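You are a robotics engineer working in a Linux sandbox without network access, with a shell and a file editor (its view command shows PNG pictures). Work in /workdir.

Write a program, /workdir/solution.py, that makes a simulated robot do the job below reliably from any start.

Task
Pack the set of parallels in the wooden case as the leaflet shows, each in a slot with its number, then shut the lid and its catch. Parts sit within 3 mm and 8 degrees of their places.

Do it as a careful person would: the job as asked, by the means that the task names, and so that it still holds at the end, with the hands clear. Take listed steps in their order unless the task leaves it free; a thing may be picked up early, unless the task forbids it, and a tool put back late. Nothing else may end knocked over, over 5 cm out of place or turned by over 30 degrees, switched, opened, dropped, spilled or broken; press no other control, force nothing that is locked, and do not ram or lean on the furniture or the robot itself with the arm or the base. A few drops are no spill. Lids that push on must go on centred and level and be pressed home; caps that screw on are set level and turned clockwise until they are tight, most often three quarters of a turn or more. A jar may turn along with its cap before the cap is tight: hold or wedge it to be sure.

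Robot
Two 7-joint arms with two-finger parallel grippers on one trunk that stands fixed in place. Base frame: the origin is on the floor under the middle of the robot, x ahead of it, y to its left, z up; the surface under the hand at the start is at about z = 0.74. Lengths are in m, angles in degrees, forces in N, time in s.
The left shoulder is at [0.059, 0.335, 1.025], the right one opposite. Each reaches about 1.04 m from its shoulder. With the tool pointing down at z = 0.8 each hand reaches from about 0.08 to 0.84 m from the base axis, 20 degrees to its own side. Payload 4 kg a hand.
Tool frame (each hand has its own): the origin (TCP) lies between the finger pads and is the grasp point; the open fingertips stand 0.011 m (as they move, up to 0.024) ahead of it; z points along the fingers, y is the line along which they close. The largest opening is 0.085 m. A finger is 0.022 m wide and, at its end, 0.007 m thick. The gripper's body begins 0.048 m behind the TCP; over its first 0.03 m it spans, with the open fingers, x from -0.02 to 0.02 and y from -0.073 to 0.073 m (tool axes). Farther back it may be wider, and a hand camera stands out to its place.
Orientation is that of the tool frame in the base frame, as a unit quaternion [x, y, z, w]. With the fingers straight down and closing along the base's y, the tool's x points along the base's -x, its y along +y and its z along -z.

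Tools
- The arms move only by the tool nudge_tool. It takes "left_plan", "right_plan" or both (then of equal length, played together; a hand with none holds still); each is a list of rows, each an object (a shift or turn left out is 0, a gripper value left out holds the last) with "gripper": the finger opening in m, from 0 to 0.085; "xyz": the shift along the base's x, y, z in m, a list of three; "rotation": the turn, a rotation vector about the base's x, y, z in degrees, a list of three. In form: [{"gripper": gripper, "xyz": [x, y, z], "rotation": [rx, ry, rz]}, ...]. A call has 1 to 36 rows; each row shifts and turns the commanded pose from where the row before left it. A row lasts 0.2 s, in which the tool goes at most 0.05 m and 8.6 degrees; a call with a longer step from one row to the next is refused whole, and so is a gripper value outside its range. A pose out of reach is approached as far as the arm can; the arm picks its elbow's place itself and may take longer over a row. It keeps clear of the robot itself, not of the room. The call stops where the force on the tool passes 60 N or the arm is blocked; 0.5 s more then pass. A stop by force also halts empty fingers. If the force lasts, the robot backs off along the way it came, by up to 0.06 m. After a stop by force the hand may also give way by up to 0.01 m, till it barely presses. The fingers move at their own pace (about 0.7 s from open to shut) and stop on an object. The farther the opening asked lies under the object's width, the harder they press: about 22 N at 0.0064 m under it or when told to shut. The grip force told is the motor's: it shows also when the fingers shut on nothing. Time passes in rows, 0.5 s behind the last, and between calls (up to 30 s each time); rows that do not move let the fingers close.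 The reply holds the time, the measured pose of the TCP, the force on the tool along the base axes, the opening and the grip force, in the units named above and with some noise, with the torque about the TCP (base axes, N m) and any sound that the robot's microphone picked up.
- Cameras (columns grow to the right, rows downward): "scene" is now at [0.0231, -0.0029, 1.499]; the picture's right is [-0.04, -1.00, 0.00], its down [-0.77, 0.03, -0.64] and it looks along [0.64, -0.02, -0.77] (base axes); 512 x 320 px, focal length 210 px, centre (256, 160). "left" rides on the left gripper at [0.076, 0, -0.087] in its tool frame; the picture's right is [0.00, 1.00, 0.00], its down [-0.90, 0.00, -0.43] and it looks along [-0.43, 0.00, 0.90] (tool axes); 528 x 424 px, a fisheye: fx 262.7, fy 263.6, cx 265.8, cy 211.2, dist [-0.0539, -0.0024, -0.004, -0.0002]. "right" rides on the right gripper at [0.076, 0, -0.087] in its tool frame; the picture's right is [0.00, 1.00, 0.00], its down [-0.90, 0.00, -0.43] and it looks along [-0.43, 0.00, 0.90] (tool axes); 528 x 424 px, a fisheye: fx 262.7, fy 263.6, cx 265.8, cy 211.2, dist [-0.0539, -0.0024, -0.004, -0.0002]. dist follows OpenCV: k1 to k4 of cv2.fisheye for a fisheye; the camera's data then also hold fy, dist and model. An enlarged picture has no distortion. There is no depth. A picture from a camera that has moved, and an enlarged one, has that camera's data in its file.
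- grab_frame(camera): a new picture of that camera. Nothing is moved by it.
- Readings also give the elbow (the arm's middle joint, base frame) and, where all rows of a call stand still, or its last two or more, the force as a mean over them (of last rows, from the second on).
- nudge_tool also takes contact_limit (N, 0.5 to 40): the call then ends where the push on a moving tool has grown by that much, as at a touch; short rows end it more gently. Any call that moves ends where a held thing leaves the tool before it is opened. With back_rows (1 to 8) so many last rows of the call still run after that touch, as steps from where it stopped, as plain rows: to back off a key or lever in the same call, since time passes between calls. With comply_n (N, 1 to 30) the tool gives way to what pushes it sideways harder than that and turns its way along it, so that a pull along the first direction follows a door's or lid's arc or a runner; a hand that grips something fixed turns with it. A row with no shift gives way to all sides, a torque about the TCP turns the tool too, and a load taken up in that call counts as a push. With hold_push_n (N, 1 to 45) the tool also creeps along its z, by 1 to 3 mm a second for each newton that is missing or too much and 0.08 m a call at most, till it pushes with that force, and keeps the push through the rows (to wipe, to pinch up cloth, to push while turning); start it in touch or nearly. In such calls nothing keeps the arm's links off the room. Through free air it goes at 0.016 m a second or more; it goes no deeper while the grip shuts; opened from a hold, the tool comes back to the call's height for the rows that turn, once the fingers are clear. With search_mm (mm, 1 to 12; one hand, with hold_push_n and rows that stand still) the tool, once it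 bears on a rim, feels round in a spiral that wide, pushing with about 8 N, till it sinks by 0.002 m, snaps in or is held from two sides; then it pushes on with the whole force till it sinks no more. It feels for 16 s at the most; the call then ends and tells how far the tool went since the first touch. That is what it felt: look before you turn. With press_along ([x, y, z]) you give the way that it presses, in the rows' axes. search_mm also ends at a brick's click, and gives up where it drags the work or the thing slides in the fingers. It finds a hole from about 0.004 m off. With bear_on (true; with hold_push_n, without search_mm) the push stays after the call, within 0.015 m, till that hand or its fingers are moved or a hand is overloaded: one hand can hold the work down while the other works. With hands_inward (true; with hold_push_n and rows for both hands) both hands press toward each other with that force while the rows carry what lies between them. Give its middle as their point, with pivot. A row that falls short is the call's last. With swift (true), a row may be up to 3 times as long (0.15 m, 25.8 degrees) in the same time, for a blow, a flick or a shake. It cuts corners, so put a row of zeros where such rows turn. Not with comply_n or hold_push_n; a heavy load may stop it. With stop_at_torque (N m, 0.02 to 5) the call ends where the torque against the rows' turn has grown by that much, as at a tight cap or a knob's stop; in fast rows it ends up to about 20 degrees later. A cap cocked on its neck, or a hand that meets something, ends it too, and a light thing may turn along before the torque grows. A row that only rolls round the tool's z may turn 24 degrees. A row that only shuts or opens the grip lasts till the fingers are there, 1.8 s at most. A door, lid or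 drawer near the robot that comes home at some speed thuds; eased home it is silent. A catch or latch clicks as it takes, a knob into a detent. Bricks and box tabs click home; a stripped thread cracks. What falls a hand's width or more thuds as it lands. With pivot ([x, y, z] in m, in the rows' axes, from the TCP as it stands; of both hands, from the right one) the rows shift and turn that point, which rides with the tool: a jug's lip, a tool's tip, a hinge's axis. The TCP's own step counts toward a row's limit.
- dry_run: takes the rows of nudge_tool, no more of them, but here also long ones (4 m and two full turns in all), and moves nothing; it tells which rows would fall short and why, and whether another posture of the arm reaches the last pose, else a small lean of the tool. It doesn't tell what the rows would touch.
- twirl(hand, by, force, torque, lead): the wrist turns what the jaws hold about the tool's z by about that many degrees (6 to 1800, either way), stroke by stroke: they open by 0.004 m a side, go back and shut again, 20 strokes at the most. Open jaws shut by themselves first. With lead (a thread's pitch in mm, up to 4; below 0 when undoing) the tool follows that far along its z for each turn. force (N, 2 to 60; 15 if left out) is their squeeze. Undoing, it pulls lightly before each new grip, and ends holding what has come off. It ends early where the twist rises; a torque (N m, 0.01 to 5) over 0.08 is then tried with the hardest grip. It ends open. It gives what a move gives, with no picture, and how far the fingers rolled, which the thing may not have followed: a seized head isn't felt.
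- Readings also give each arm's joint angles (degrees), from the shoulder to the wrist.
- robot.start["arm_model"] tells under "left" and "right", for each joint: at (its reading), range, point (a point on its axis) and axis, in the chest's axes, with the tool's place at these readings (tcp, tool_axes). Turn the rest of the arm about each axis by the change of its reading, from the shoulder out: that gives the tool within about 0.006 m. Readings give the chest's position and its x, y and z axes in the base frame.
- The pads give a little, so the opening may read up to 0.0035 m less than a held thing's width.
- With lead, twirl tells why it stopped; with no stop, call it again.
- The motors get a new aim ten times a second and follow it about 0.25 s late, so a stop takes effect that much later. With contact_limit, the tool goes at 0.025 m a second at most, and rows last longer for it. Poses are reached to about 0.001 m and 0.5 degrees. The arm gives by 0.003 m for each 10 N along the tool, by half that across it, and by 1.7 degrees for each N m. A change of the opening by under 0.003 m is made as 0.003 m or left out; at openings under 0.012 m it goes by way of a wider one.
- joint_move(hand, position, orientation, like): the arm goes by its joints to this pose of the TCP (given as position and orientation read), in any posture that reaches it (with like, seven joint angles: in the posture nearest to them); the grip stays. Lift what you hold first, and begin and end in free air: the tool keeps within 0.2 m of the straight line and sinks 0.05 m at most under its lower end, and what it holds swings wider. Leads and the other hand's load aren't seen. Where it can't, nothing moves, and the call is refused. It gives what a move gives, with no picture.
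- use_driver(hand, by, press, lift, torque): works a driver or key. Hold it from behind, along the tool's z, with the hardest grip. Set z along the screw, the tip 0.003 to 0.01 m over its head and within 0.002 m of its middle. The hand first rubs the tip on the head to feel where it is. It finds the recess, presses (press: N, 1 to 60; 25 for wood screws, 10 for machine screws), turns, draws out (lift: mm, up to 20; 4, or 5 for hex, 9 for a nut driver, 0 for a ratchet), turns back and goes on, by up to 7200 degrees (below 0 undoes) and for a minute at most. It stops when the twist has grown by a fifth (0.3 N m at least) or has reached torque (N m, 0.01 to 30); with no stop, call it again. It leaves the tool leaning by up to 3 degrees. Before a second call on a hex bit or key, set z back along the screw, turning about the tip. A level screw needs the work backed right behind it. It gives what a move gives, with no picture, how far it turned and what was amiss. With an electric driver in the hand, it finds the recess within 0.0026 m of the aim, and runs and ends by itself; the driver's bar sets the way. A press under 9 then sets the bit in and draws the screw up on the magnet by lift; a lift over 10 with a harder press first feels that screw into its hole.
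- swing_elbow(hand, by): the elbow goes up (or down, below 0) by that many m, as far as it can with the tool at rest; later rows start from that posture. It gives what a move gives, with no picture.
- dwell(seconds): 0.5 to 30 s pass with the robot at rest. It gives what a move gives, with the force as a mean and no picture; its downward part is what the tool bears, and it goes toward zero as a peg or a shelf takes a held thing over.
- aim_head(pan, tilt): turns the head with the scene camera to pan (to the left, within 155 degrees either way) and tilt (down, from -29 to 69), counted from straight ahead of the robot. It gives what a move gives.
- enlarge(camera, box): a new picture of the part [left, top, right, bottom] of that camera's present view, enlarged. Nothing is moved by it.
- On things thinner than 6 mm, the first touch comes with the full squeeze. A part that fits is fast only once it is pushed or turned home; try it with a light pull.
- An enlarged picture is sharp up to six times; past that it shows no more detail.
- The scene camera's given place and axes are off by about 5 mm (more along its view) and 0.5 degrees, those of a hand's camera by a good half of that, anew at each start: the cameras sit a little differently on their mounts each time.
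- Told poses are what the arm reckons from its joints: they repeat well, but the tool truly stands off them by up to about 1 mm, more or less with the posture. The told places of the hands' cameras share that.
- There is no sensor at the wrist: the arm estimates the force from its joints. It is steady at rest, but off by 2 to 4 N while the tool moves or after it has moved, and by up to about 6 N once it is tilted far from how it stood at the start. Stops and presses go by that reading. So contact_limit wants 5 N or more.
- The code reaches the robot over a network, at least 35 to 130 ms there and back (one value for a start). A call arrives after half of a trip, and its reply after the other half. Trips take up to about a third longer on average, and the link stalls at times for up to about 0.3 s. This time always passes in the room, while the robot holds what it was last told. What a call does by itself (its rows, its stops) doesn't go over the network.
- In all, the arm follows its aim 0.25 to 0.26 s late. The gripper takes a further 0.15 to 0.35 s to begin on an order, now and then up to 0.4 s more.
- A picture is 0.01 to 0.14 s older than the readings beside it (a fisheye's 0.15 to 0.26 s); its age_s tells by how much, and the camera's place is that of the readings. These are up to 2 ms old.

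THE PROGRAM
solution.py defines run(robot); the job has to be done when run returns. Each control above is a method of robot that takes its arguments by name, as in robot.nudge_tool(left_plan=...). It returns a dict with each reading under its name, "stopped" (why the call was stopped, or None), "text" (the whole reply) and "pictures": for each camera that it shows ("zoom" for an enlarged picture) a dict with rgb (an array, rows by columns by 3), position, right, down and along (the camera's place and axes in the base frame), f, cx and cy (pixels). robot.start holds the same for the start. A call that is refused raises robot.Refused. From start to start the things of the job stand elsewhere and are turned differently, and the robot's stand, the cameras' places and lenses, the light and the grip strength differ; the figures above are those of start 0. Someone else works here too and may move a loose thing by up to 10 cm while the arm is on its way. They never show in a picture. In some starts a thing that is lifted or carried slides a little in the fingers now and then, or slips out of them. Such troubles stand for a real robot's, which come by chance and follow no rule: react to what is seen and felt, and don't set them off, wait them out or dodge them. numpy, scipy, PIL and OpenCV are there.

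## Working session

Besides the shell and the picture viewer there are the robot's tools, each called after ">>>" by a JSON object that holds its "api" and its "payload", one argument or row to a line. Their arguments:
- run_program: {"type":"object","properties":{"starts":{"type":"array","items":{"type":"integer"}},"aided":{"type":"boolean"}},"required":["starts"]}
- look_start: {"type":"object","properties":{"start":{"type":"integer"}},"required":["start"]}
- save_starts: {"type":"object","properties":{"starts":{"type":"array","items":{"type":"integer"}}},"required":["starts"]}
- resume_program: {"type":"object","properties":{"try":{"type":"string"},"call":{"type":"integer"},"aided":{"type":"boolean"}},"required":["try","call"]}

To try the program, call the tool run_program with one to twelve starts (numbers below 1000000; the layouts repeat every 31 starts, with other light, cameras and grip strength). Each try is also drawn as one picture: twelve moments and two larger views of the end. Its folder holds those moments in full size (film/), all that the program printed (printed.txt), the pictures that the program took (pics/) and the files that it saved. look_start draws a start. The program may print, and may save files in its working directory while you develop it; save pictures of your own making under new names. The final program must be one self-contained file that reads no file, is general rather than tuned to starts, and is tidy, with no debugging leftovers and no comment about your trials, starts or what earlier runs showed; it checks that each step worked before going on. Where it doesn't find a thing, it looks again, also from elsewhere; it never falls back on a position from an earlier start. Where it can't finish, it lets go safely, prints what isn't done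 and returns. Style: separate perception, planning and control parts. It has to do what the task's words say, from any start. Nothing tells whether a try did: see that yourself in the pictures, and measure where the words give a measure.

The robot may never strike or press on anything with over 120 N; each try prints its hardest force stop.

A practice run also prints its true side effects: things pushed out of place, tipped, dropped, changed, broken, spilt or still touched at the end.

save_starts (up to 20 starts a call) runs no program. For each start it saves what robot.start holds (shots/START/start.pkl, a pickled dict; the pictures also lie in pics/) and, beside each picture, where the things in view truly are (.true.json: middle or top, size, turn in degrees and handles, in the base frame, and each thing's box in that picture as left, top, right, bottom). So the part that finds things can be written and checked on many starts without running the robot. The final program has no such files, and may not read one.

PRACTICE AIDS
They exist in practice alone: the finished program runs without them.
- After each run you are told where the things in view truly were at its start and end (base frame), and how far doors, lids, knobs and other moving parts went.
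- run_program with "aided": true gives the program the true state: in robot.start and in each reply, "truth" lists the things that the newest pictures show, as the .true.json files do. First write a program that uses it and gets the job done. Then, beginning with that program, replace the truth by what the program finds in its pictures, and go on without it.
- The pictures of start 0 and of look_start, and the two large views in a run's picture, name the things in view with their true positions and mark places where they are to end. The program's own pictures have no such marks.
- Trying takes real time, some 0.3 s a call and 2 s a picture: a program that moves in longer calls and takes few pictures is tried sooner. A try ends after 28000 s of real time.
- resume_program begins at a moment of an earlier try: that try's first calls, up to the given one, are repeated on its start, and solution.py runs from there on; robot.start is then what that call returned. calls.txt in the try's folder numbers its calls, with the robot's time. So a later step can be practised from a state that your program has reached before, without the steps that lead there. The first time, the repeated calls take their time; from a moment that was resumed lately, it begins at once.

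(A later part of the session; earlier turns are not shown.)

```bash
cd /workdir && cat src/20_plan.py
```

```text
# ======================================================================================
# Planning
# ======================================================================================
# A pose is [x, y, z, yaw, lean x, lean y]: the TCP, the way the camera stands out from an
# upright tool, and the way and angle by which the fingers then swing out of the vertical.
FINGERS_DOWN = np.diag([1.0, -1.0, -1.0])
CLEARANCE, TRUNK_ROOM = 20 * MM, 0.15


def pose_axes(poses):
    poses = np.atleast_2d(poses)
    zero = np.zeros(len(poses))
    lean = turn(np.c_[poses[:, 5], -poses[:, 4], zero])
    return lean @ turn(np.c_[zero, zero, poses[:, 3]]) @ FINGERS_DOWN


def pose_frame(pose):
    return Frame(np.array(pose[:3]), pose_axes(pose)[0])


def frame_pose(frame, near_yaw):
    along = frame.R[:, 2]
    lean = along[:2] / np.sinc(np.arccos(np.clip(-along[2], -1, 1)) / np.pi)
    yaw = azimuth(turn([-lean[1], lean[0], 0.0]) @ frame.R[:, 0])
    return np.r_[frame.p, near_yaw + wrap(yaw - near_yaw), lean]


def pose_distance(a, b):
    d = np.asarray(b) - a
    return (np.linalg.norm(d[..., :3], axis=-1) + 0.06 * np.abs(d[..., 3])
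            + 0.15 * np.linalg.norm(d[..., 4:], axis=-1))


def between(a, b, step=0.012):
    return np.linspace(a, b, int(pose_distance(a, b) / step) + 2)


def wall_boxes(case):
    inner = np.roll(rectangle(*INSERT_HALF), 1, axis=0)
    return [Box.spanning(case, a - CASE_HEIGHT * UP, b) for a, b in zip(rectangle(*CASE_HALF), inner)]


def lid_boxes(case, angle):
    """The hollow lid and, last, the hasp that stands out from its front."""
    lid, x, y, z = lid_frame(case, angle), CASE_HALF[0], -LID_LENGTH, LID_DEPTH
    spans = [([-x, y, z - LID_WALL], [x, 0, z]), ([-x, y, 0], [x, y + LID_WALL, z]),
             ([-x, -LID_WALL, 0], [x, 0, z]), ([-x, y, 0], [LID_WALL - x, 0, z]),
             ([x - LID_WALL, y, 0], [x, 0, z]),
             ([-HASP_WIDTH / 2, y - HASP_LENGTH - 3 * MM, 8 * MM], [HASP_WIDTH / 2, y, 30 * MM])]
    return [Box.spanning(lid, low, high) for low, high in spans]


def hand_balls(opening, width=np.inf):
    """The gripper, its camera and the wrist as balls [x, y, z, radius] in the tool's frame.

    With a width, the pads are also taken as they stand when shut on something that wide.
    """
    g, tip = opening / 2 / MM, tip_reach(opening) / MM
    balls = []
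    for s in (-1, 1):
        for x, y in itertools.product((-7.5, 0, 7.5), {g, min(g, width / 2 / MM)}):
            balls += [[x, s * (y + 3.5), tip - z, 3.5] for z in (3.5, 12, 22, 33)]
        balls += [[0, s * (g + 6), tip - z, 8] for z in (13, 23, 33)]
        knuckle = np.array([50 + 0.25 * g, -71 - 0.3 * g])
        for t in np.linspace(0, 1, 6):
            y, z = (1 - t) * np.array([g + 10, tip - 48]) + t * knuckle
            balls += [[x, s * y, z, 12] for x in (-6, 6)]
        balls += [[x, s * (8 + 0.4 * g), -45, 10] for x in (-10, 10)]
        balls += [[50, s * y, -160, 22] for y in (10, 30)]
    balls += [[0, 0, -z, 41] for z in (90, 115, 135)]
    balls += [[0, 0, -z, 48] for z in (170, 200, 230, 260, 290, 315)]
    balls += [[84, 0, -100, 21], [60, 0, -118, 14]]
    return np.array(balls) * MM


def ways_out(tools, distances):
    """Shifts that draw each tool off what it has between its fingers, as steeply as can be."""
    across = np.array([tool.R[:, 1] for tool in tools])
    return unit(UP + 1e-9 - across * across[:, 2:])[:, None] * np.array(distances)[:, None]


class Reach:
    """Where one arm can put its tool, with the elbow held up, and what it would touch there."""

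    def __init__(self, shoulder):
        self.shoulder = np.array(shoulder)

    def outward(self, point):
        return azimuth(np.asarray(point)[..., :3] - self.shoulder)

    def pose(self, frame):
        return frame_pose(frame, self.outward(frame.p))

    def joints(self, poses, axes):
        wrist = poses[:, :3] - WRIST_TO_TCP * axes[:, :, 2]
        span = np.linalg.norm(wrist - self.shoulder, axis=1, keepdims=True)
        along = (wrist - self.shoulder) / span
        foot = np.minimum((UPPER_ARM ** 2 - FOREARM ** 2 + span ** 2) / (2 * span), UPPER_ARM)
        rise = np.sqrt(UPPER_ARM ** 2 - foot ** 2)
        return self.shoulder + foot * along + rise * unit(UP - along * along[:, 2:]), wrist

    def slack(self, poses):
        """The least room to a joint's end; 1 is ample, and below 0 is too near."""
        poses = np.atleast_2d(poses)
        axes = pose_axes(poses)
        elbow, wrist = self.joints(poses, axes)
        forearm = unit(wrist - elbow)
        x, y, z = np.einsum('ni,nij->jn', forearm, axes)
        bend, roll = np.arccos(np.clip(z, -1, 1)), np.arctan2(y, x)
        planes = unit(np.cross(forearm, [self.shoulder - elbow, axes[:, :, 2]]) + 1e-9)
        twist = np.arccos(np.clip(np.sum(planes[0] * planes[1], axis=1), -1, 1))
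        span = np.linalg.norm(wrist - self.shoulder, axis=1)
        wound = np.abs(poses[:, 3] - self.outward(wrist))
        return np.min([(0.724 - span) / 0.03, (span - 0.28) / 0.03,
                       (np.linalg.norm(wrist[:, :2], axis=1) - TRUNK_ROOM) / 0.03,
                       (112 * DEG - bend) / (10 * DEG), (bend - 15 * DEG) / (10 * DEG),
                       (125 * DEG - twist) / (20 * DEG), (160 * DEG - np.abs(roll)) / (20 * DEG),
                       (170 * DEG - wound) / (20 * DEG)], axis=0)

    def clearance(self, poses, balls, boxes):
        """The least distance of the hand's balls, and of the arm, from the boxes (to 40 mm)."""
        poses = np.atleast_2d(poses)
        axes = pose_axes(poses)
        elbow, wrist = self.joints(poses, axes)
        share = np.linspace(0, 1, 7)[:, None]
        hand = poses[:, None, :3] + balls[:, :3] @ axes.transpose(0, 2, 1)
        arm = np.concatenate([elbow[:, None] + share * (end - elbow)[:, None]
                              for end in (wrist, self.shoulder)], axis=1)
        least = np.full(len(poses), 40 * MM)
        for points, radii in ((hand, balls[:, 3]), (arm, np.full(arm.shape[1], 55 * MM))):
            middles = points.mean(axis=0)
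            sizes = np.linalg.norm(points - middles, axis=-1).max(axis=0) + radii
            for box in boxes:
                near = box.distance(middles) < sizes + 40 * MM
                if near.any():
                    gaps = box.distance(points[:, near]) - radii[near]
                    least = np.minimum(least, gaps.min(axis=1))
        return least

    def boxes(self, tool, opening):
        """The arm with its tool at a frame, as boxes for the other arm to keep clear of."""
        (elbow,), (wrist,) = self.joints(tool.p[None], tool.R[None])
        spans = np.array([[[-42, -72, -135], [42, 72, -80]], [[40, -22, -132], [106, 22, -78]],
                          [[-48, -52, -360], [73, 52, -135]]]) * MM
        limbs = [Box(frame_along((elbow + end) / 2, unit(end - elbow)),
                     np.array([np.linalg.norm(end - elbow) / 2, 0, 0]) + 55 * MM)
                 for end in (wrist, self.shoulder)]
        return finger_boxes(tool, opening) + [Box.spanning(tool, *span) for span in spans] + limbs

    def leaned(self, poses):
        """The poses, leaned away from the shoulder by as little more as the arm needs."""
        out = np.c_[0 * poses[:, :4], unit(poses[:, :2] - self.shoulder[:2])]
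        tries = poses + np.arange(0, 50, 5)[:, None, None] * DEG * out
        slack = self.slack(tries.reshape(-1, 6)).reshape(tries.shape[:2])
        return tries[np.minimum(slack, 0.4).argmax(axis=0), np.arange(len(poses))]


def lowest_clear(reach, poses, heights, balls, boxes):
    """The poses, each at the first of some heights at which it is clear and within reach."""
    found = []
    for height in heights:
        poses[:, 2] = TABLE_Z + height
        tries = reach.leaned(poses)
        usable = reach.slack(tries) > 0
        for some in (slice(first, first + 40) for first in range(0, len(tries), 40)):
            usable[some] &= reach.clearance(tries[some], balls, boxes) > CLEARANCE + 3 * MM
        found.extend(tries[usable])
        poses = poses[~usable]
        if usable.all():
            break
    return found


def cheapest_way(nodes, cost, is_free):
    """The way from the first node to the second, or None; steps are checked only as needed."""
    lengths = pose_distance(nodes[:, None], nodes)
    near = lengths <= np.sort(lengths, axis=1)[:, :45][:, -1:]
    pairs = np.argwhere(near | near.T)
    graph = csr_array((cost(*nodes[pairs.T]) + 0.01, tuple(pairs.T)))
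    for _ in range(400):
        onward, path = dijkstra(graph, indices=1, return_predecessors=True)[1], [0]
        while path[-1] > 1 or len(path) == 1:
            path.append(onward[path[-1]])
        if path[-1] != 1:
            return None
        blocked = [(b, a) for a, b in zip(path, path[1:]) if not is_free(tuple(nodes[a]), tuple(nodes[b]))]
        if not blocked:
            return list(nodes[path])
        graph[tuple(np.transpose(blocked))] = np.inf
    return None


def find_route(reach, start, goal, balls, boxes, hazard=None, gates=None):
    """Poses that lead from start to goal clear of the boxes, by a roadmap.

    A way's cost is its length, weighted by the hazard at its points if that is given.
    The gates are poses worth trying in narrow places.
    """
    ends = np.array([start, goal])
    room = np.minimum(reach.clearance(ends, balls, boxes) - 1.5 * MM, CLEARANCE)
    slack = np.minimum(reach.slack(ends) - 0.15, 0.0)

    @cache
    def is_free(a, b):
        poses = between(a, b)
        near = pose_distance(ends[:, None], poses[None])
        needed = np.minimum((room[:, None] + 0.12 * near).min(axis=0), CLEARANCE)
        least = np.minimum((slack[:, None] + 1.5 * near).min(axis=0), 0.0)
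        return np.all(reach.slack(poses) >= least) and np.all(reach.clearance(poses, balls, boxes) >= needed)

    def cost(a, b):
        weights = 1.0 if hazard is None else 1 + hazard(np.linspace(a, b, 9)[1::2, ..., :3]).mean(axis=0)
        return pose_distance(a, b) * weights

    def shortened(way):
        if len(way) < 2:
            return []
        sums = np.cumsum(cost(np.array(way[:-1]), np.array(way[1:])))
        k = next((k for k in range(len(way) - 1, 1, -1)
                  if cost(way[0], way[k]) < 1.1 * sums[k - 1] and is_free(tuple(way[0]), tuple(way[k]))), 1)
        return [way[k]] + shortened(way[k:])

    if is_free(tuple(start), tuple(goal)) and (hazard is None or pose_distance(start, goal) < 0.12):
        return [goal]
    backs = -pose_axes(ends)[:, :, 2]
    exits = [end + np.r_[length * way, 0, 0, 0] for length in (0.015, 0.035, 0.07, 0.14, 0.25)
             for end, way in zip([*ends, *ends], [UP, UP, *unit(backs + 0.01)])]
    exits += list(reach.leaned(np.array(exits) * [1, 1, 1, 1, 0, 0]))
    nodes = [start, goal, *np.array(exits)[reach.clearance(exits, balls, boxes) > min(room)]]
    lowest, random = (balls[:, 2] + balls[:, 3]).max() + CLEARANCE, np.random.default_rng(1)
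    low = [] if hazard is None else [(400, 0.1, (5, 20, 35, 60, 130, 240))]
    high = [(50, 0.1, (100, 180, 260)), (80, 0.15, (240, 320)), (150, 0.2, (60, 190, 330))]
    if gates is not None:
        nodes += lowest_clear(reach, gates, lowest + np.array([5, 20, 35, 60]) * MM, balls, boxes)
    for count, spread, heights in low + 2 * high:
        poses = start + random.uniform(-0.1, 1.1, (count, 1)).clip(0, 1) * (goal - start)
        poses[:, [0, 1, 3]] += random.normal(0, spread, (count, 3)) * [1.3, 0.6, 4]
        poses[:, 4:] *= random.uniform(-0.5, 1.5, (count, 1)).clip(0, 1)
        nodes += lowest_clear(reach, poses[np.lexsort((poses[:, 0], poses[:, 1] // 0.1))],
                              lowest + np.array(heights) * MM, balls, boxes)
        way = cheapest_way(np.array(nodes), cost, is_free)
        if way:
            return shortened(way)
    raise Trouble('no clear way for the arm')


def overlook(reach, x, y):
    """The pose that puts a hand's camera high over a place of the bench, or as near as it gets."""
    eye = np.array([x, y, TABLE_Z + 0.45])
    out = heading(reach.outward(eye))
    poses = np.array([np.r_[eye - back * out, 0.0, 20 * DEG * out[:2]] for back in np.arange(0, 0.3, 0.02)])
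    poses[:, :3] -= pose_axes(poses) @ CAMERA_PLACE
    return poses[np.minimum(reach.slack(poses), 0.0).argmax()]


def eyes_over(point, height):
    """Places for a camera about straight over a point, each with a cost."""
    return eyes_around(point, height, [np.zeros(3)]) + [
        (eye, cost + 0.08) for eye, cost in eyes_around(point, height, slant=0.25)]


def eyes_around(point, height, sides=None, slant=0.42):
    """Places for a camera that looks down on a point at a slant from some sides."""
    sides = [heading(a * DEG) for a in range(0, 360, 60)] if sides is None else sides
    return [(point + more * height * (UP + slant * side), 0.4 * (more - 1))
            for side in sides for more in (1, 1.3, 1.7)]


def vantages(reach, now, points, eyes, balls, boxes, screens, yaws=None):
    """Poses from which the hand's camera looks down on the points, the handiest first."""
    out = reach.outward(points.mean(axis=0))
    yaws = out + np.arange(-150, 151, 30) * DEG if yaws is None else yaws
    marks = np.vstack([points, points.mean(axis=0) + 0.3 * (points - points.mean(axis=0))])
    hidden = [np.any([box.hides(eye, marks) for box in screens], axis=0) for eye, _ in eyes]
    eyes = [(eye, cost + lost.mean()) for (eye, cost), lost in zip(eyes, hidden)
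            if lost[len(points):].mean() < 0.55]
    table = [np.r_[eye, out + wrap(yaw - out), lean * DEG * heading(out)[:2], cost + 0.003 * lean]
             for (eye, cost), yaw, lean in itertools.product(eyes, yaws, range(0, 41, 10))]
    if not table:
        return
    poses, costs = np.array(table)[:, :6], np.array(table)[:, 6]
    axes = pose_axes(poses)
    rays = unit((points[None] - poses[:, None, :3]) @ (axes @ CAMERA_AXES))
    shown = np.mean((rays[..., 2] > np.cos(52 * DEG)) & (np.abs(rays[..., 1] + 0.24) < 0.42), axis=1)
    poses[:, :3] -= axes @ CAMERA_PLACE
    costs = costs + 0.3 * pose_distance(now, poses) + 0.5 * (1 - shown)
    usable = np.flatnonzero((reach.slack(poses) > 0.2) & (shown > 0.6))
    for k in usable[np.argsort(costs[usable])]:
        if reach.clearance(poses[k], balls, boxes)[0] > CLEARANCE:
            yield poses[k]
```

```bash
cd /workdir && cat src/22_plan_moves.py
```

```text
# ---- what stands on the bench ---------------------------------------------------------
@dataclass
class Bench:
    top: Box
    racks: list
    leaflets: list
    case: Frame
    parts: list = field(default_factory=list)
    lid: float = LID_OPEN
    former: list = field(default_factory=list)      # parts as they lay when they were taken

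    def place_case(self, case):
        self.case = case
        for part in self.parts:
            if part.seat is not None:
                part.frame = case @ part.kind.seat(part.seat)

    def with_case_at(self, case):
        bench = replace(self, parts=[replace(part) for part in self.parts])
        bench.place_case(case)
        return bench

    def loose(self, *kinds):
        return [part for part in self.parts if part.seat is None and (not kinds or part.kind in kinds)]

    def packed(self, *kinds):
        return [part for part in self.parts if part.seat is not None and (not kinds or part.kind in kinds)]

    def count(self, kind):
        return sum(part.kind is kind for part in self.parts)

    def missing(self):
        """The kinds of block of which not all are known."""
        return [kind for kind in (STONE, *PARALLELS.values()) if self.count(kind) < len(kind.seats)]

    def free_seats(self, kind):
        return sorted(set(range(len(kind.seats))) - {part.seat for part in self.packed(kind)})

    def take(self, part):
        """Strikes a part off; its place stays as a hint for searches."""
        self.parts.remove(part)
        self.former.append(part)

    def with_part_at(self, part, frame):
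        return replace(self, parts=[p for p in self.parts if p is not part] + [Part(part.kind, frame)])

    def note(self, kind, frame):
        """Adds a part that was searched for; it may have come to rest in its seat."""
        for seat in self.free_seats(kind):
            place = self.case @ kind.seat(seat)
            ends = np.outer([-0.5, 0.5], [0, 0, 0] if kind.is_round else [kind.size[0], 0, 0])
            misses = [np.abs(like(ends) - place(ends)).max() for like in like_frames(kind, frame)]
            if min(misses) < 2 * MM and frame.R[2, 2] > np.cos(6 * DEG):
                return self.parts.append(Part(kind, place, seat))
        self.parts.append(Part(kind, frame, astray=True))

    def lid_boxes(self):
        return [box.grown(3 * MM) for box in lid_boxes(self.case, self.lid)]

    def screens(self, without=None):
        """What may hide a part from a camera."""
        others = [part.box().grown(MM) for part in self.parts if part is not without]
        return self.lid_boxes() + self.leaflets + others

    def furniture(self):
        return self.fixtures() + [case_box(self.case)] + lid_boxes(self.case, self.lid)

    def fixtures(self):
        return [rack_box(rack) for rack in self.racks] + self.leaflets

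    def boxes(self, without=None, lid=True, sunk=0.0):
        """Everything that a hand must keep clear of; the case and the racks maybe sunk a little."""
        (x, y, _), edge = self.top.frame.p, self.top.half[1] + 40 * MM
        floor = Frame.level(x, y, TABLE_Z)
        around = [Box.spanning(floor, [-self.top.half[0], -1, -0.2], [1, 1, 0]),
                  Box.spanning(floor, [-self.top.half[0], edge, 0], [1, 1, 0.08]),
                  Box.spanning(floor, [-self.top.half[0], -1, 0], [1, -edge, 0.08])]
        holders = [rack_box(rack.shifted(-sunk * UP)) for rack in self.racks]
        holders.append(case_box(self.case.shifted(-sunk * UP)))
        return (around + holders + self.leaflets + (self.lid_boxes() if lid else [])
                + [part.box() for part in self.parts if part is not without])

    def hazard(self, points, scatter=12 * MM):
        """How bad it would be to drop a part at the points; best is low over the bare bench."""
        seated = [self.case.local(part.frame.p)[1] for part in self.parts
                  if part.seat is not None and part.kind not in (STONE, BOTTLE)]
        (x, y), height = CASE_HALF, points[..., 2] - TABLE_Z
        clutter = [(8, Box.spanning(self.case, [-x, min(seated + [y]), -1], [x, y, 1])),
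                   (20, Box.spanning(self.case, [-x, y, -1], [x, y + 85 * MM, 1])),
                   (1, Box(self.case, np.r_[x, y, 1])), *[(15, box) for box in self.leaflets],
                   *[(4, Box(rack, np.array([RACK_SIZE[0] / 2, 50 * MM, 1]))) for rack in self.racks]]
        scatter = scatter + 0.15 * np.maximum(height - 0.05, 0)
        near = sum(weight * np.exp(-np.maximum(box.distance(points), 0) / (1.5 * scatter))
                   for weight, box in clutter)
        edge = 60 / (1 + np.exp(np.minimum(-self.top.distance(points) / scatter - 1.5, 20)))
        return near + edge + 30 * height + 150 * np.maximum(points[..., 0] - 0.76, 0)

    def gates(self):
        """Poses in which a hand may take a load past the ends of the open lid, but for their height."""
        return np.array([np.r_[self.case([end * (CASE_HALF[0] + gap * MM), y * MM, 0.0]),
                               wrap(self.case.yaw, np.pi) + yaw * DEG, -end * lean * DEG * self.case.R[:2, 0]]
                         for end, gap, y, yaw, lean in itertools.product(
                             (-1, 1), (28, 40, 55, 75, 100), (30, 85, 150, 215), (-90, 0, 90), (0, 20, 40))])


def rack_box(rack):
    return Box(rack.shifted(-RACK_SIZE[2] / 2 * UP), RACK_SIZE / 2)


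def leaflet_box(length, corner):
    """The leaflet, which leans back from its foot, with the stand behind it."""
    foot = corner @ Frame(np.zeros(3), turn([0.0, LEAFLET_LEAN, 0.0]))
    return Box.spanning(foot, [-8 * MM, -22 * MM, 0], [0.17, length + 0.15, LEAFLET_HEIGHT])


def lay_out(views, case):
    """The bench with its racks and leaflet, from wide pictures; the first two may be from anywhere."""
    lid = Box.spanning(lid_frame(case, LID_OPEN), [-CASE_HALF[0], -LID_LENGTH - HASP_LENGTH, 0],
                       [CASE_HALF[0], 0, LID_DEPTH])
    maps = [BenchMap(view, [box.grown(4 * MM) for box in (case_box(case), lid)]) for view in views]
    low, high = np.percentile(np.vstack([m.top() for m in maps[2:]]), [0.2, 99.8], axis=0)
    top, racks = Box.spanning(Frame(np.zeros(3)), np.r_[low, 0], np.r_[high, 2]), []
    for _, rack in sorted((found for m in maps for found in m.racks()), key=lambda found: -found[0]):
        if all(np.linalg.norm(rack.p - other.p) > 0.1 for other in racks):
            racks.append(rack)
    feet = [foot for foot in (m.leaflet(top) for m in maps[2:]) if foot is not None]
    leaflets = [leaflet_box(*max(feet, key=lambda foot: foot[0]))] if feet else []
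    log('LAY', low, high, [r.p for r in racks], [(round(f[0], 3), f[1].p, round(f[1].yaw / DEG)) for f in feet], case.p, case.yaw / DEG)
    return Bench(top, racks, leaflets, case)


# ---- taking and placing ---------------------------------------------------------------
LIFT = 27 * MM                      # how far over a loose part the fingers wait and lift it
HOVER, DOOR = 18 * MM, 55 * MM      # how far over its seat a part is looked at, and comes in
RELEASE_LEAN = 3 * DEG              # off a parallel's taller neighbour, for the fingers to open
NUDGE_GAP = 17 * MM                 # how far behind a part the fingertips come down to push it


@dataclass
class Grip:
    tool: Frame                     # in the part's frame
    width: float
    cost: float = 0.0
    play: float = 12 * MM           # how much wider than the part the fingers open

    @property
    def opening(self):
        return min(self.width + min(self.play, 1.5 * self.width), FULL_OPENING)


@dataclass
class Move:
    reach: Reach
    part: Part
    grip: Grip
    start: Frame                    # the part's frame, turned the way in which it is gripped
    goal: Frame
    seat: int
    cost: float
    onward: 'Move' = None           # how the other arm takes the part over at the goal


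@dataclass
class Nudge:
    reach: Reach
    part: Part
    tool: Frame                     # where the shut fingers come down
    shift: np.ndarray
    on_top: bool                    # whether they press on the part, or push it from behind
    cost: float


def cheapest(moves):
    usable = [move for move in moves if move is not None and np.isfinite(move.cost)]
    return min(usable, key=lambda move: move.cost, default=None)


def pinches(face, width, depth, leans, offsets, cost=0.0, most=20 * MM):
    """Grips on a face of a part, whose z points out; the tool leans in the plane of its pads."""
    for lean, offset in itertools.product(np.array(leans) * DEG, offsets):
        axes = turn([0.0, -lean, 0.0]) @ FINGERS_DOWN
        corner = FINGER_WIDTH / 2 * abs(np.sin(lean))
        tip = np.array([offset, 0.0, max(-most, corner - depth)])
        yield Grip(face @ Frame(tip - tip_reach(width) * axes[:, 2], axes), width,
                   cost + (lean / (30 * DEG)) ** 2 * (1 if lean > 0 else 3) + (offset / (45 * MM)) ** 2)


def offsets_along(kind):
    return [0.0] if kind.is_round else np.array([0, -0.16, 0.16, -0.32, 0.32, -0.44, 0.44]) * kind.size[0]


def top_grips(kind, leans=range(-20, 41, 10), offsets=(0.0,)):
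    """Grips in which a part can be put into its seat."""
    depth = CAP_HEIGHT - 3 * MM if kind.is_round else kind.height - RECESS_DEPTH - 1.5 * MM
    grips = list(pinches(Frame(np.zeros(3)), kind.top[1], depth, leans, offsets))
    if depth > 15 * MM:
        grips += pinches(Frame(np.zeros(3)), kind.top[1], depth, leans, offsets, 0.3, 12 * MM)
    return grips


def long_grips(kind):
    """Grips on both ends of the oilstone. It swivels in them at a touch, so they can't seat it."""
    top, depth = Frame.level(0, 0, 0, np.pi / 2), kind.height - RECESS_DEPTH - 1.5 * MM
    return list(pinches(top, kind.top[0], depth, range(-20, 51, 10), [0.0], 0.4)) if kind is STONE else []


def all_top_grips(kind):
    return top_grips(kind, range(-50, 51, 10), offsets_along(kind))


def side_grips(part):
    """Grips on a part that lies on its side, or nearly; its frame is taken with y upward."""
    kind, (_, thickness, height) = part.kind, part.kind.size
    if kind.is_round:
        face = Frame(np.array([0, 5 * MM, 11 * MM - height]), np.eye(3)[:, [2, 0, 1]])
        ways = [(face, thickness, 14 * MM, 0.0)]
    else:
        middle, ways = Frame(-height / 2 * UP, turn([-np.pi / 2, 0.0, 0.0])), []
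        slope = np.arctan2(part.frame.R[2, 2], abs(part.frame.R[2, 1]))
        for roll in {0.0, slope if abs(slope) < 38 * DEG else 0.0}:
            across, deep = np.abs(turn([roll, 0.0, 0.0])[1:, 1:]) @ [height, thickness]
            face = middle @ Frame(np.zeros(3), turn([roll, 0.0, 0.0])) @ Frame(deep / 2 * UP)
            ways += [(face, across, deep + more * MM, abs(roll) + 0.5 * (more < 0)) for more in (4, -0.3)]
    leans = (0, -10, 10, 20) if thickness < 5 * MM else (0, -15, 15, 30)
    grips = [grip for face, width, depth, cost in ways for side in (face, face @ Frame.level(0, 0, 0, np.pi))
             for grip in pinches(side, width, depth, leans, offsets_along(kind), cost, 35 * MM)]
    return grips + [replace(grip, play=5 * MM, cost=grip.cost + 1) for grip in grips]


def end_grips(kind):
    """Grips by its faces on a block whose end points up."""
    end = Frame(np.array([kind.size[0], 0, -kind.height]) / 2, turn([0.0, np.pi / 2, 0.0]))
    return [grip for yaw in (0, np.pi) for grip in
            pinches(end @ Frame.level(0, 0, 0, yaw), kind.size[1], 25 * MM, range(-30, 31, 15), [0.0], 1.0)]


def like_frames(kind, frame):
    """The frames in which a part looks just as it does in this one."""
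    return [frame @ Frame.level(0, 0, 0, a * DEG) for a in range(0, 360, 30 if kind.is_round else 180)]


def nearest_like(kind, frame, other):
    return max(like_frames(kind, frame), key=lambda like: np.trace(like.R.T @ other.R))


def rate(reach, tools, shifts, balls, boxes):
    """A cost for each tool frame; infinite where the arm can't make all the shifts from it."""
    poses = np.array([reach.pose(tool) for tool in tools])
    paths = poses[:, None] + np.concatenate([shifts, 0 * shifts], axis=-1)
    slack = reach.slack(paths.reshape(-1, 6)).reshape(len(tools), -1).min(axis=1)
    costs = np.full(len(tools), np.inf)
    usable = np.flatnonzero((slack > -0.1) & (np.linalg.norm(poses[:, 4:], axis=1) < 70 * DEG))
    if len(usable):
        room = np.min([reach.clearance(poses, balls, boxes) for poses in paths[usable].swapaxes(0, 1)], 0)
        cost = 0.5 * np.exp(-slack[usable] / 0.4) + np.exp(-np.maximum(room, 0) / (4 * MM))
        wound = np.abs(poses[usable, 3] - reach.outward(poses[usable]))
        costs[usable] = np.where(room > 0, cost + 0.04 * wound, np.inf)
    return costs


def best_turns(reach, kind, frame, grips, boxes, shifts, rises=(0, 15 * MM, 30 * MM)):
    """For each grip the cheapest of a frame's likes, as (cost, frame).

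    The hand has to make the shifts from there, and after each to draw back by the rises.
    """
    frames, best = like_frames(kind, frame), []
    for spans, group in itertools.groupby(grips, key=lambda grip: (grip.opening, grip.width)):
        group = list(group)
        tools = [like @ grip.tool for grip in group for like in frames]
        ways = np.hstack([shift + ways_out(tools, rises) for shift in shifts])
        costs = rate(reach, tools, ways, hand_balls(*spans), boxes).reshape(len(group), -1)
        best += [(row.min(), frames[row.argmin()]) for row in costs]
    return best


def can_slide(bench, part, shift):
    """Whether a part can be shifted without running into anything or nearing the bench's edge."""
    swept = part.box().points(10 * MM) + np.linspace(0, 1, 20)[:, None, None] * shift
    rooms = [box.distance(swept).min(axis=1) for box in bench.boxes(without=part)]
    outside = bench.top.distance(swept).max(axis=1)
    if min(room[0] for room in rooms) < -4 * MM and abs(unit(shift) @ part.frame.R[:, 0]) < 0.95:
        return False                # it stands in a groove
    return (all(room.min() > min(room[0], 0) - 1.5 * MM for room in rooms)
            and outside[-1] < max(outside[0], -0.06))


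def slide_clear(bench, part):
    """The least level shift after which a part can be lifted without catching the lid; or None."""
    rising = part.box().points(5 * MM) + np.linspace(0, LIFT + 8 * MM, 8)[:, None, None] * UP
    ways = [heading(part.frame.yaw + a * DEG) for a in (0, 180, 90, 270, 45, 135, 225, 315)]
    for shift in [0 * UP] + [length * MM * way for length in range(20, 81, 15) for way in ways]:
        room = gaps(rising + shift, lid_boxes(bench.case, bench.lid)).min(axis=1)
        needed = 8 * MM if shift.any() else min(max(room[0], 0) - MM, 6 * MM)
        if room[1:].min() > needed and (not shift.any() or can_slide(bench, part, shift)):
            return shift
    return None


def takings(reach, bench, part, grips):
    slide = slide_clear(bench, part)
    if slide is None:
        return [(np.inf, part.frame)] * len(grips)
    shifts = np.linspace(0 * UP, slide, 3 if slide.any() else 1)
    return best_turns(reach, part.kind, part.frame, grips, bench.boxes(without=part), shifts)


def door_shift(case, goal):
    """From a seat to where the hand is free to rise, out from under the open lid."""
    return case.R @ np.array([0.0, min(0.0, 48 * MM - case.local(goal.p)[1]), DOOR])


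def placings(reach, bench, part, goal, grips):
    door = door_shift(bench.case, goal) if case_box(bench.case).distance(goal.p) < 0.04 else DOOR * UP
    shifts = np.array([0 * UP, HOVER * UP, (HOVER * UP + door) / 2, door])
    return best_turns(reach, part.kind, goal, grips, bench.boxes(without=part), shifts, [0])


def way_in(kind, goal, end):
    """The frames by which a part enters its seat: over it, the corner at one end in, and level."""
    corner = np.array([end * kind.size[0] / 2, 0.0, -kind.height])

    def stage(inset, depth, rise):
        tilted = Frame(np.zeros(3)).turned([0.0, end * rise * MM / kind.size[0], 0.0], corner)
        return goal @ tilted.shifted([-end * inset * MM, 0.0, RECESS_DEPTH - depth * MM])

    if kind.is_round:
        return [stage(0, depth, 0) for depth in (-2.5, 2, 3, 3.5)]
    depth, push = (5, 2.2) if kind is STONE else (3.5, 1.2)
    return [stage(4, -2.5, 4 + depth), stage(4, depth, 4 + depth), stage(-push, depth, 4 + depth),
            stage(-1.2, 3.5, 0)]


def plan_insertion(reach, kind, goal, held):
    """The tool's frames on a held part's way in, by an end for which the arm has the range."""
    ways = [[stage @ held.inverse() for stage in way_in(kind, goal, end)] for end in (1, -1)]
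    return max(ways, key=lambda tools: min(*reach.slack([reach.pose(tool) for tool in tools]), 0.3))


def moves_between(reach, bench, parts, goals, grips):
    """The best move of one arm for each of some like parts to each goal: {seat: frame}."""
    ends = {seat: placings(reach, bench, parts[0], goal, grips) for seat, goal in goals.items()}
    for part in parts:
        starts = takings(reach, bench, part, grips)
        for seat, end in ends.items():
            far = abs(part.frame.p[1] - reach.shoulder[1]) - 2 * stands_in(part, goals[seat])
            move = cheapest(Move(reach, part, grip, start, goal, seat, grip.cost + take + place + far)
                            for grip, (take, start), (place, goal) in zip(grips, starts, end))
            if move is not None:
                yield move


def stands_in(part, place):
    """Whether a part is down in a place, if only leaning."""
    offset = place.local(part.frame([0.0, 0.0, -part.kind.height])) + part.kind.height * UP
    return np.abs(offset).max() < 2.5 * MM and part.frame.R[2, 2] > np.cos(SLOT_LEAN + 2 * DEG)


def seat_goals(bench, part):
    """The frames of the free seats for a part, but for those on which something else lies."""
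    kind, others = part.kind, [other.box() for other in bench.loose() if other is not part]
    goals = {seat: bench.case @ kind.seat(seat) for seat in bench.free_seats(kind)}
    return {seat: goal for seat, goal in goals.items()
            if all(box.distance(kind.box(goal).points(4 * MM)).min() > 0 for box in others)}


def has_open_seat(reaches, bench, part):
    """Whether a hand could put a part into a seat, once it had it."""
    return any(np.isfinite(cost) for reach in reaches for goal in seat_goals(bench, part).values()
               for cost, _ in placings(reach, bench, part, goal, top_grips(part.kind)))


def plan_moves(reaches, bench, parts, grips):
    """The cheapest moves that bring some like parts, or one of them, into free seats."""
    goals = seat_goals(bench, parts[0])
    moves = [move for reach in reaches for move in moves_between(reach, bench, parts, goals, grips)]
    for count in range(min(len(parts), len(goals)), 0, -1):
        sets = [some for some in itertools.combinations(moves, count)
                if len({move.part for move in some}) == len({move.seat for move in some}) == count]
        if sets:
            return list(min(sets, key=lambda some: sum(move.cost for move in some)))
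    return []


def go_straight(reaches, bench, kind):
    """Whether all loose parts of a kind can be brought straight to their seats."""
    parts = bench.loose(kind)
    return not parts or len(plan_moves(reaches, bench, parts, top_grips(kind))) == len(parts)


def on_bench(kind, frame):
    """The frame raised or lowered till the part touches the bench."""
    return frame.shifted((TABLE_Z - kind.box(frame).points()[:, 2].min()) * UP)


def on_its_side(kind, frame):
    """The frame in which a part lies on the bench, if it turns as little as need be."""
    frame = max(like_frames(kind, frame), key=lambda like: like.R[2, 1])
    return on_bench(kind, frame.turned(upturn(frame.R[:, 1]), kind.box(frame).frame.p))


def free_spots(bench, kind, frame):
    """Frames in which to put a part down on the bench, tilted like a given one; the handiest first."""
    rest = on_bench(kind, frame).shifted(-kind.box(frame).frame.p * [1, 1, 0])
    spots = [Frame.level(x, y, 0.0, yaw * DEG) @ rest for x in np.arange(0.42, 0.8, 0.04)
             for y in np.arange(-0.48, 0.49, 0.04) for yaw in (0, 90, 180, 270)]
    points = np.array([kind.box(spot).points(25 * MM) for spot in spots])
    room = np.minimum(gaps(points, bench.boxes()[1:]), -bench.top.distance(points) - 30 * MM).min(axis=1)
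    costs = [np.linalg.norm(spot.p - frame.p) + 2 * abs(spot.p[0] - 0.55) for spot in spots]
    cramped = np.exp(-room / (25 * MM)) + 2 * (room < 25 * MM)
    return [spots[k] for k in np.argsort(costs + cramped) if room[k] > 8 * MM]


def plan_relay(reaches, bench, part):
    """A move to a free place on the bench, for a part that can't go straight into the case."""
    grips = all_top_grips(part.kind) + long_grips(part.kind)
    able = [reach for reach in reaches
            if any(np.isfinite(cost) for cost, _ in takings(reach, bench, part, grips))]
    for goal in free_spots(bench, part.kind, Frame(part.frame.p))[:32] if able else []:
        later = bench.with_part_at(part, goal)
        if plan_moves(reaches, later, later.parts[-1:], top_grips(part.kind)):
            move = cheapest(move for reach in able
                            for move in moves_between(reach, bench, [part], {None: goal}, grips))
            if move is not None:
                return move
    return None


def meeting_frames(bench, move):
    """Frames in the air for a held part, in which that hand and one on its top lean apart."""
    places = np.array(list(itertools.product((0.44, 0.52, 0.6), (-0.2, -0.1, 0, 0.1, 0.2),
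                                             TABLE_Z + np.array([0.1, 0.15, 0.22, 0.3, 0.38]))))
    places = places[gaps(places, bench.boxes(without=move.part)) > 75 * MM]
    wrist = -move.grip.tool.R[:, 2]
    tilted = Frame(np.zeros(3), turn(upturn(unit(wrist + UP))))
    yaw = np.sign(move.reach.shoulder[1]) * np.pi / 2 - azimuth(tilted.R @ wrist)
    return [Frame.level(*place, yaw + more * DEG) @ tilted for place in places for more in range(-60, 61, 30)]


def plan_onward(taker, bench, move):
    """The same move ended in the air, with the way in which another arm takes over there."""
    part, kind, boxes = move.part, move.part.kind, bench.boxes(without=move.part)
    frames, grips = meeting_frames(bench, move), top_grips(kind, [0, 20], offsets_along(kind)[:5])
    ends = {seat: placings(taker, bench, part, goal, grips) for seat, goal in seat_goals(bench, part).items()}

    def costs(reach, grip):
        tools = [frame @ grip.tool for frame in frames]
        poses = np.array([reach.pose(tool) for tool in tools])
        righting = np.min([reach.slack(poses * [1, 1, 1, 1, k, k]) for k in np.arange(0, 1, 0.15)], axis=0)
        return (rate(reach, tools, ways_out(tools, [0, 40 * MM]), hand_balls(grip.opening), boxes)
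                + 10 * (righting < 0))

    back = replace(grips[0], tool=Frame.level(0, 0, 0, np.pi) @ grips[0].tool)
    rough = (costs(move.reach, move.grip) + np.minimum(costs(taker, grips[0]), costs(taker, back))
             + [0.1 * bench.hazard(frame.p) + np.linalg.norm(frame.p - part.frame.p) for frame in frames])
    for k in np.argsort(rough)[:min(6, np.isfinite(rough).sum())]:
        giver = move.reach.boxes(frames[k] @ move.grip.tool, move.grip.opening)
        starts = best_turns(taker, kind, frames[k], grips, boxes + giver, [0 * UP])
        onward = cheapest(Move(taker, part, grip, start, goal, seat, grip.cost + 2 * take + place)
                          for seat, end in ends.items()
                          for grip, (take, start), (place, goal) in zip(grips, starts, end))
        if onward is not None:
            return replace(move, goal=frames[k], cost=move.cost + rough[k] + onward.cost, onward=onward)
    return None


def plan_handover(reaches, bench, part):
    """A move that rights a lying part: one hand lifts it, and the other takes it by its top."""
    on_end = abs(part.frame.R[2, 0]) > 0.4 and not part.kind.is_round
    grips, plans = side_grips(part) + (end_grips(part.kind) if on_end else []), []
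    for giver, taker in (reaches, reaches[::-1]):
        moves = [Move(giver, part, grip, start, None, None, grip.cost + cost)
                 for grip, (cost, start) in zip(grips, takings(giver, bench, part, grips)) if cost < np.inf]
        plans += [plan_onward(taker, bench, move) for move in sorted(moves, key=lambda move: move.cost)[:4]]
    return cheapest(plans)


def plan_rescue(reaches, bench, part):
    """A move, if there is any, that brings a part nearer to being packed, however it lies."""
    if part.frame.R[2, 2] < np.cos(55 * DEG):
        return plan_handover(reaches, bench, part)
    return (cheapest(plan_moves(reaches, bench, [part], all_top_grips(part.kind)))
            or plan_relay(reaches, bench, part) or plan_handover(reaches, bench, part))


def fingertips_at(point, way):
    """Frames of the shut fingers, square to a way, with the lowest spot of their tips at a point."""
    yaws = azimuth(way) + np.arange(0, 360, 45) * DEG
    leans = [np.zeros(2)] + [lean * DEG * heading(yaw)[:2] for lean in (20, 40, 55) for yaw in yaws]
    return [Frame(point - axes @ np.r_[-np.tanh(10 * axes[2, :2]) * [11 * MM, 7 * MM], tip_reach(0.0)], axes)
            for axes in pose_axes([np.r_[point, yaw, lean] for yaw in yaws[::2] for lean in leans])]


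def nudges(reaches, bench, part, shift):
    """Ways to shift a part with the shut fingers."""
    box, way, flatness = part.box(), unit(shift), abs(part.frame.R[2, 1])
    points, middle = box.points(5 * MM), box.frame.p
    ahead = (points - middle) @ way
    rear, behind = points[ahead < ahead.min() + 10 * MM, 2], middle + (ahead.min() - NUDGE_GAP) * way
    touches = [(np.r_[behind[:2], z], False, 1 - np.abs(way @ part.frame.R).max())
               for z in (rear.min() + 1.5 * MM, rear.max() - 8 * MM)]
    if flatness > 0.8 and not part.kind.is_round:
        eyes = middle + UP + np.outer([0, 0.4 * ahead.max()], way)
        touches += [(eye - box.entry(eye, -UP) * UP, True, 1 - flatness)
                    for eye in eyes if box.hides(eye, eye - 2 * UP)]
    for reach, (point, on_top, slant) in itertools.product(reaches, touches):
        tools = fingertips_at(point, way)
        path = np.linspace(0 * way, shift if on_top else shift + NUDGE_GAP * way, 7)
        costs = rate(reach, tools, np.vstack([path, path[::6] + LIFT * UP]), hand_balls(0.0),
                     bench.boxes(without=part)) + [1 + tool.R[2, 2] + 5 * slant for tool in tools]
        yield Nudge(reach, part, tools[costs.argmin()], path[-1], on_top, costs.min())


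def plan_nudge(reaches, bench, part):
    """The shortest shove after which a hand can take a part; else one to a freer place; or None."""
    points, others = part.box().points(10 * MM), []
    beside = min(bench.parts, key=lambda other: (other is part, other.box().distance(points).min()))
    yaws = np.r_[part.frame.yaw + np.arange(0, 360, 30) * DEG, beside.frame.yaw, beside.frame.yaw + np.pi]
    for length in (0.03, 0.05, 0.08, 0.13, 0.2):
        shoves = [cheapest(nudges(reaches, bench, part, shift))
                  for shift in (length * heading(yaw) for yaw in yaws) if can_slide(bench, part, shift)]
        for shove in sorted(filter(None, shoves), key=lambda shove: shove.cost):
            frame = part.frame.shifted(0.8 * length * unit(shove.shift))
            middle = part.kind.box(frame).frame.p
            if gaps(np.r_[middle[:2], TABLE_Z + 5 * MM], bench.furniture()) > 0:
                frame = on_its_side(part.kind, frame)
            later = bench.with_part_at(part, frame)
            if plan_rescue(reaches, later, later.parts[-1]):
                return shove
            others.append(replace(shove, cost=bench.hazard(middle)))
    return cheapest(shove for shove in others if shove.cost < bench.hazard(part.box().frame.p))


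def plan_next(reaches, bench, kind):
    """Moves, any of which may be the next, toward packing a kind.

    Whatever lies loose on the case comes first, and then the strays of that kind.
    A stray that a hand has set out for in vain is shoved next.
    """
    first = [part for part in bench.loose()
             if part.tries < 2 and np.all(np.abs(bench.case.local(part.box().frame.p)[:2]) < CASE_HALF)]
    rest = [part for part in bench.loose(kind) if part not in first]
    strays = [[part] for part in first + rest if part.astray and part.tries != 1]
    for parts in strays + [[part for part in rest if not part.astray]]:
        upright = [part for part in parts if part.frame.R[2, 2] > np.cos(55 * DEG)]
        moves = (upright and plan_moves(reaches, bench, upright, top_grips(upright[0].kind))
                 or list(filter(None, (plan_rescue(reaches, bench, part) for part in parts))))
        if moves:
            return moves
    stuck = first + [part for part in rest if has_open_seat(reaches, bench, part)]
    return list(filter(None, (plan_nudge(reaches, bench, part) for part in stuck)))
```

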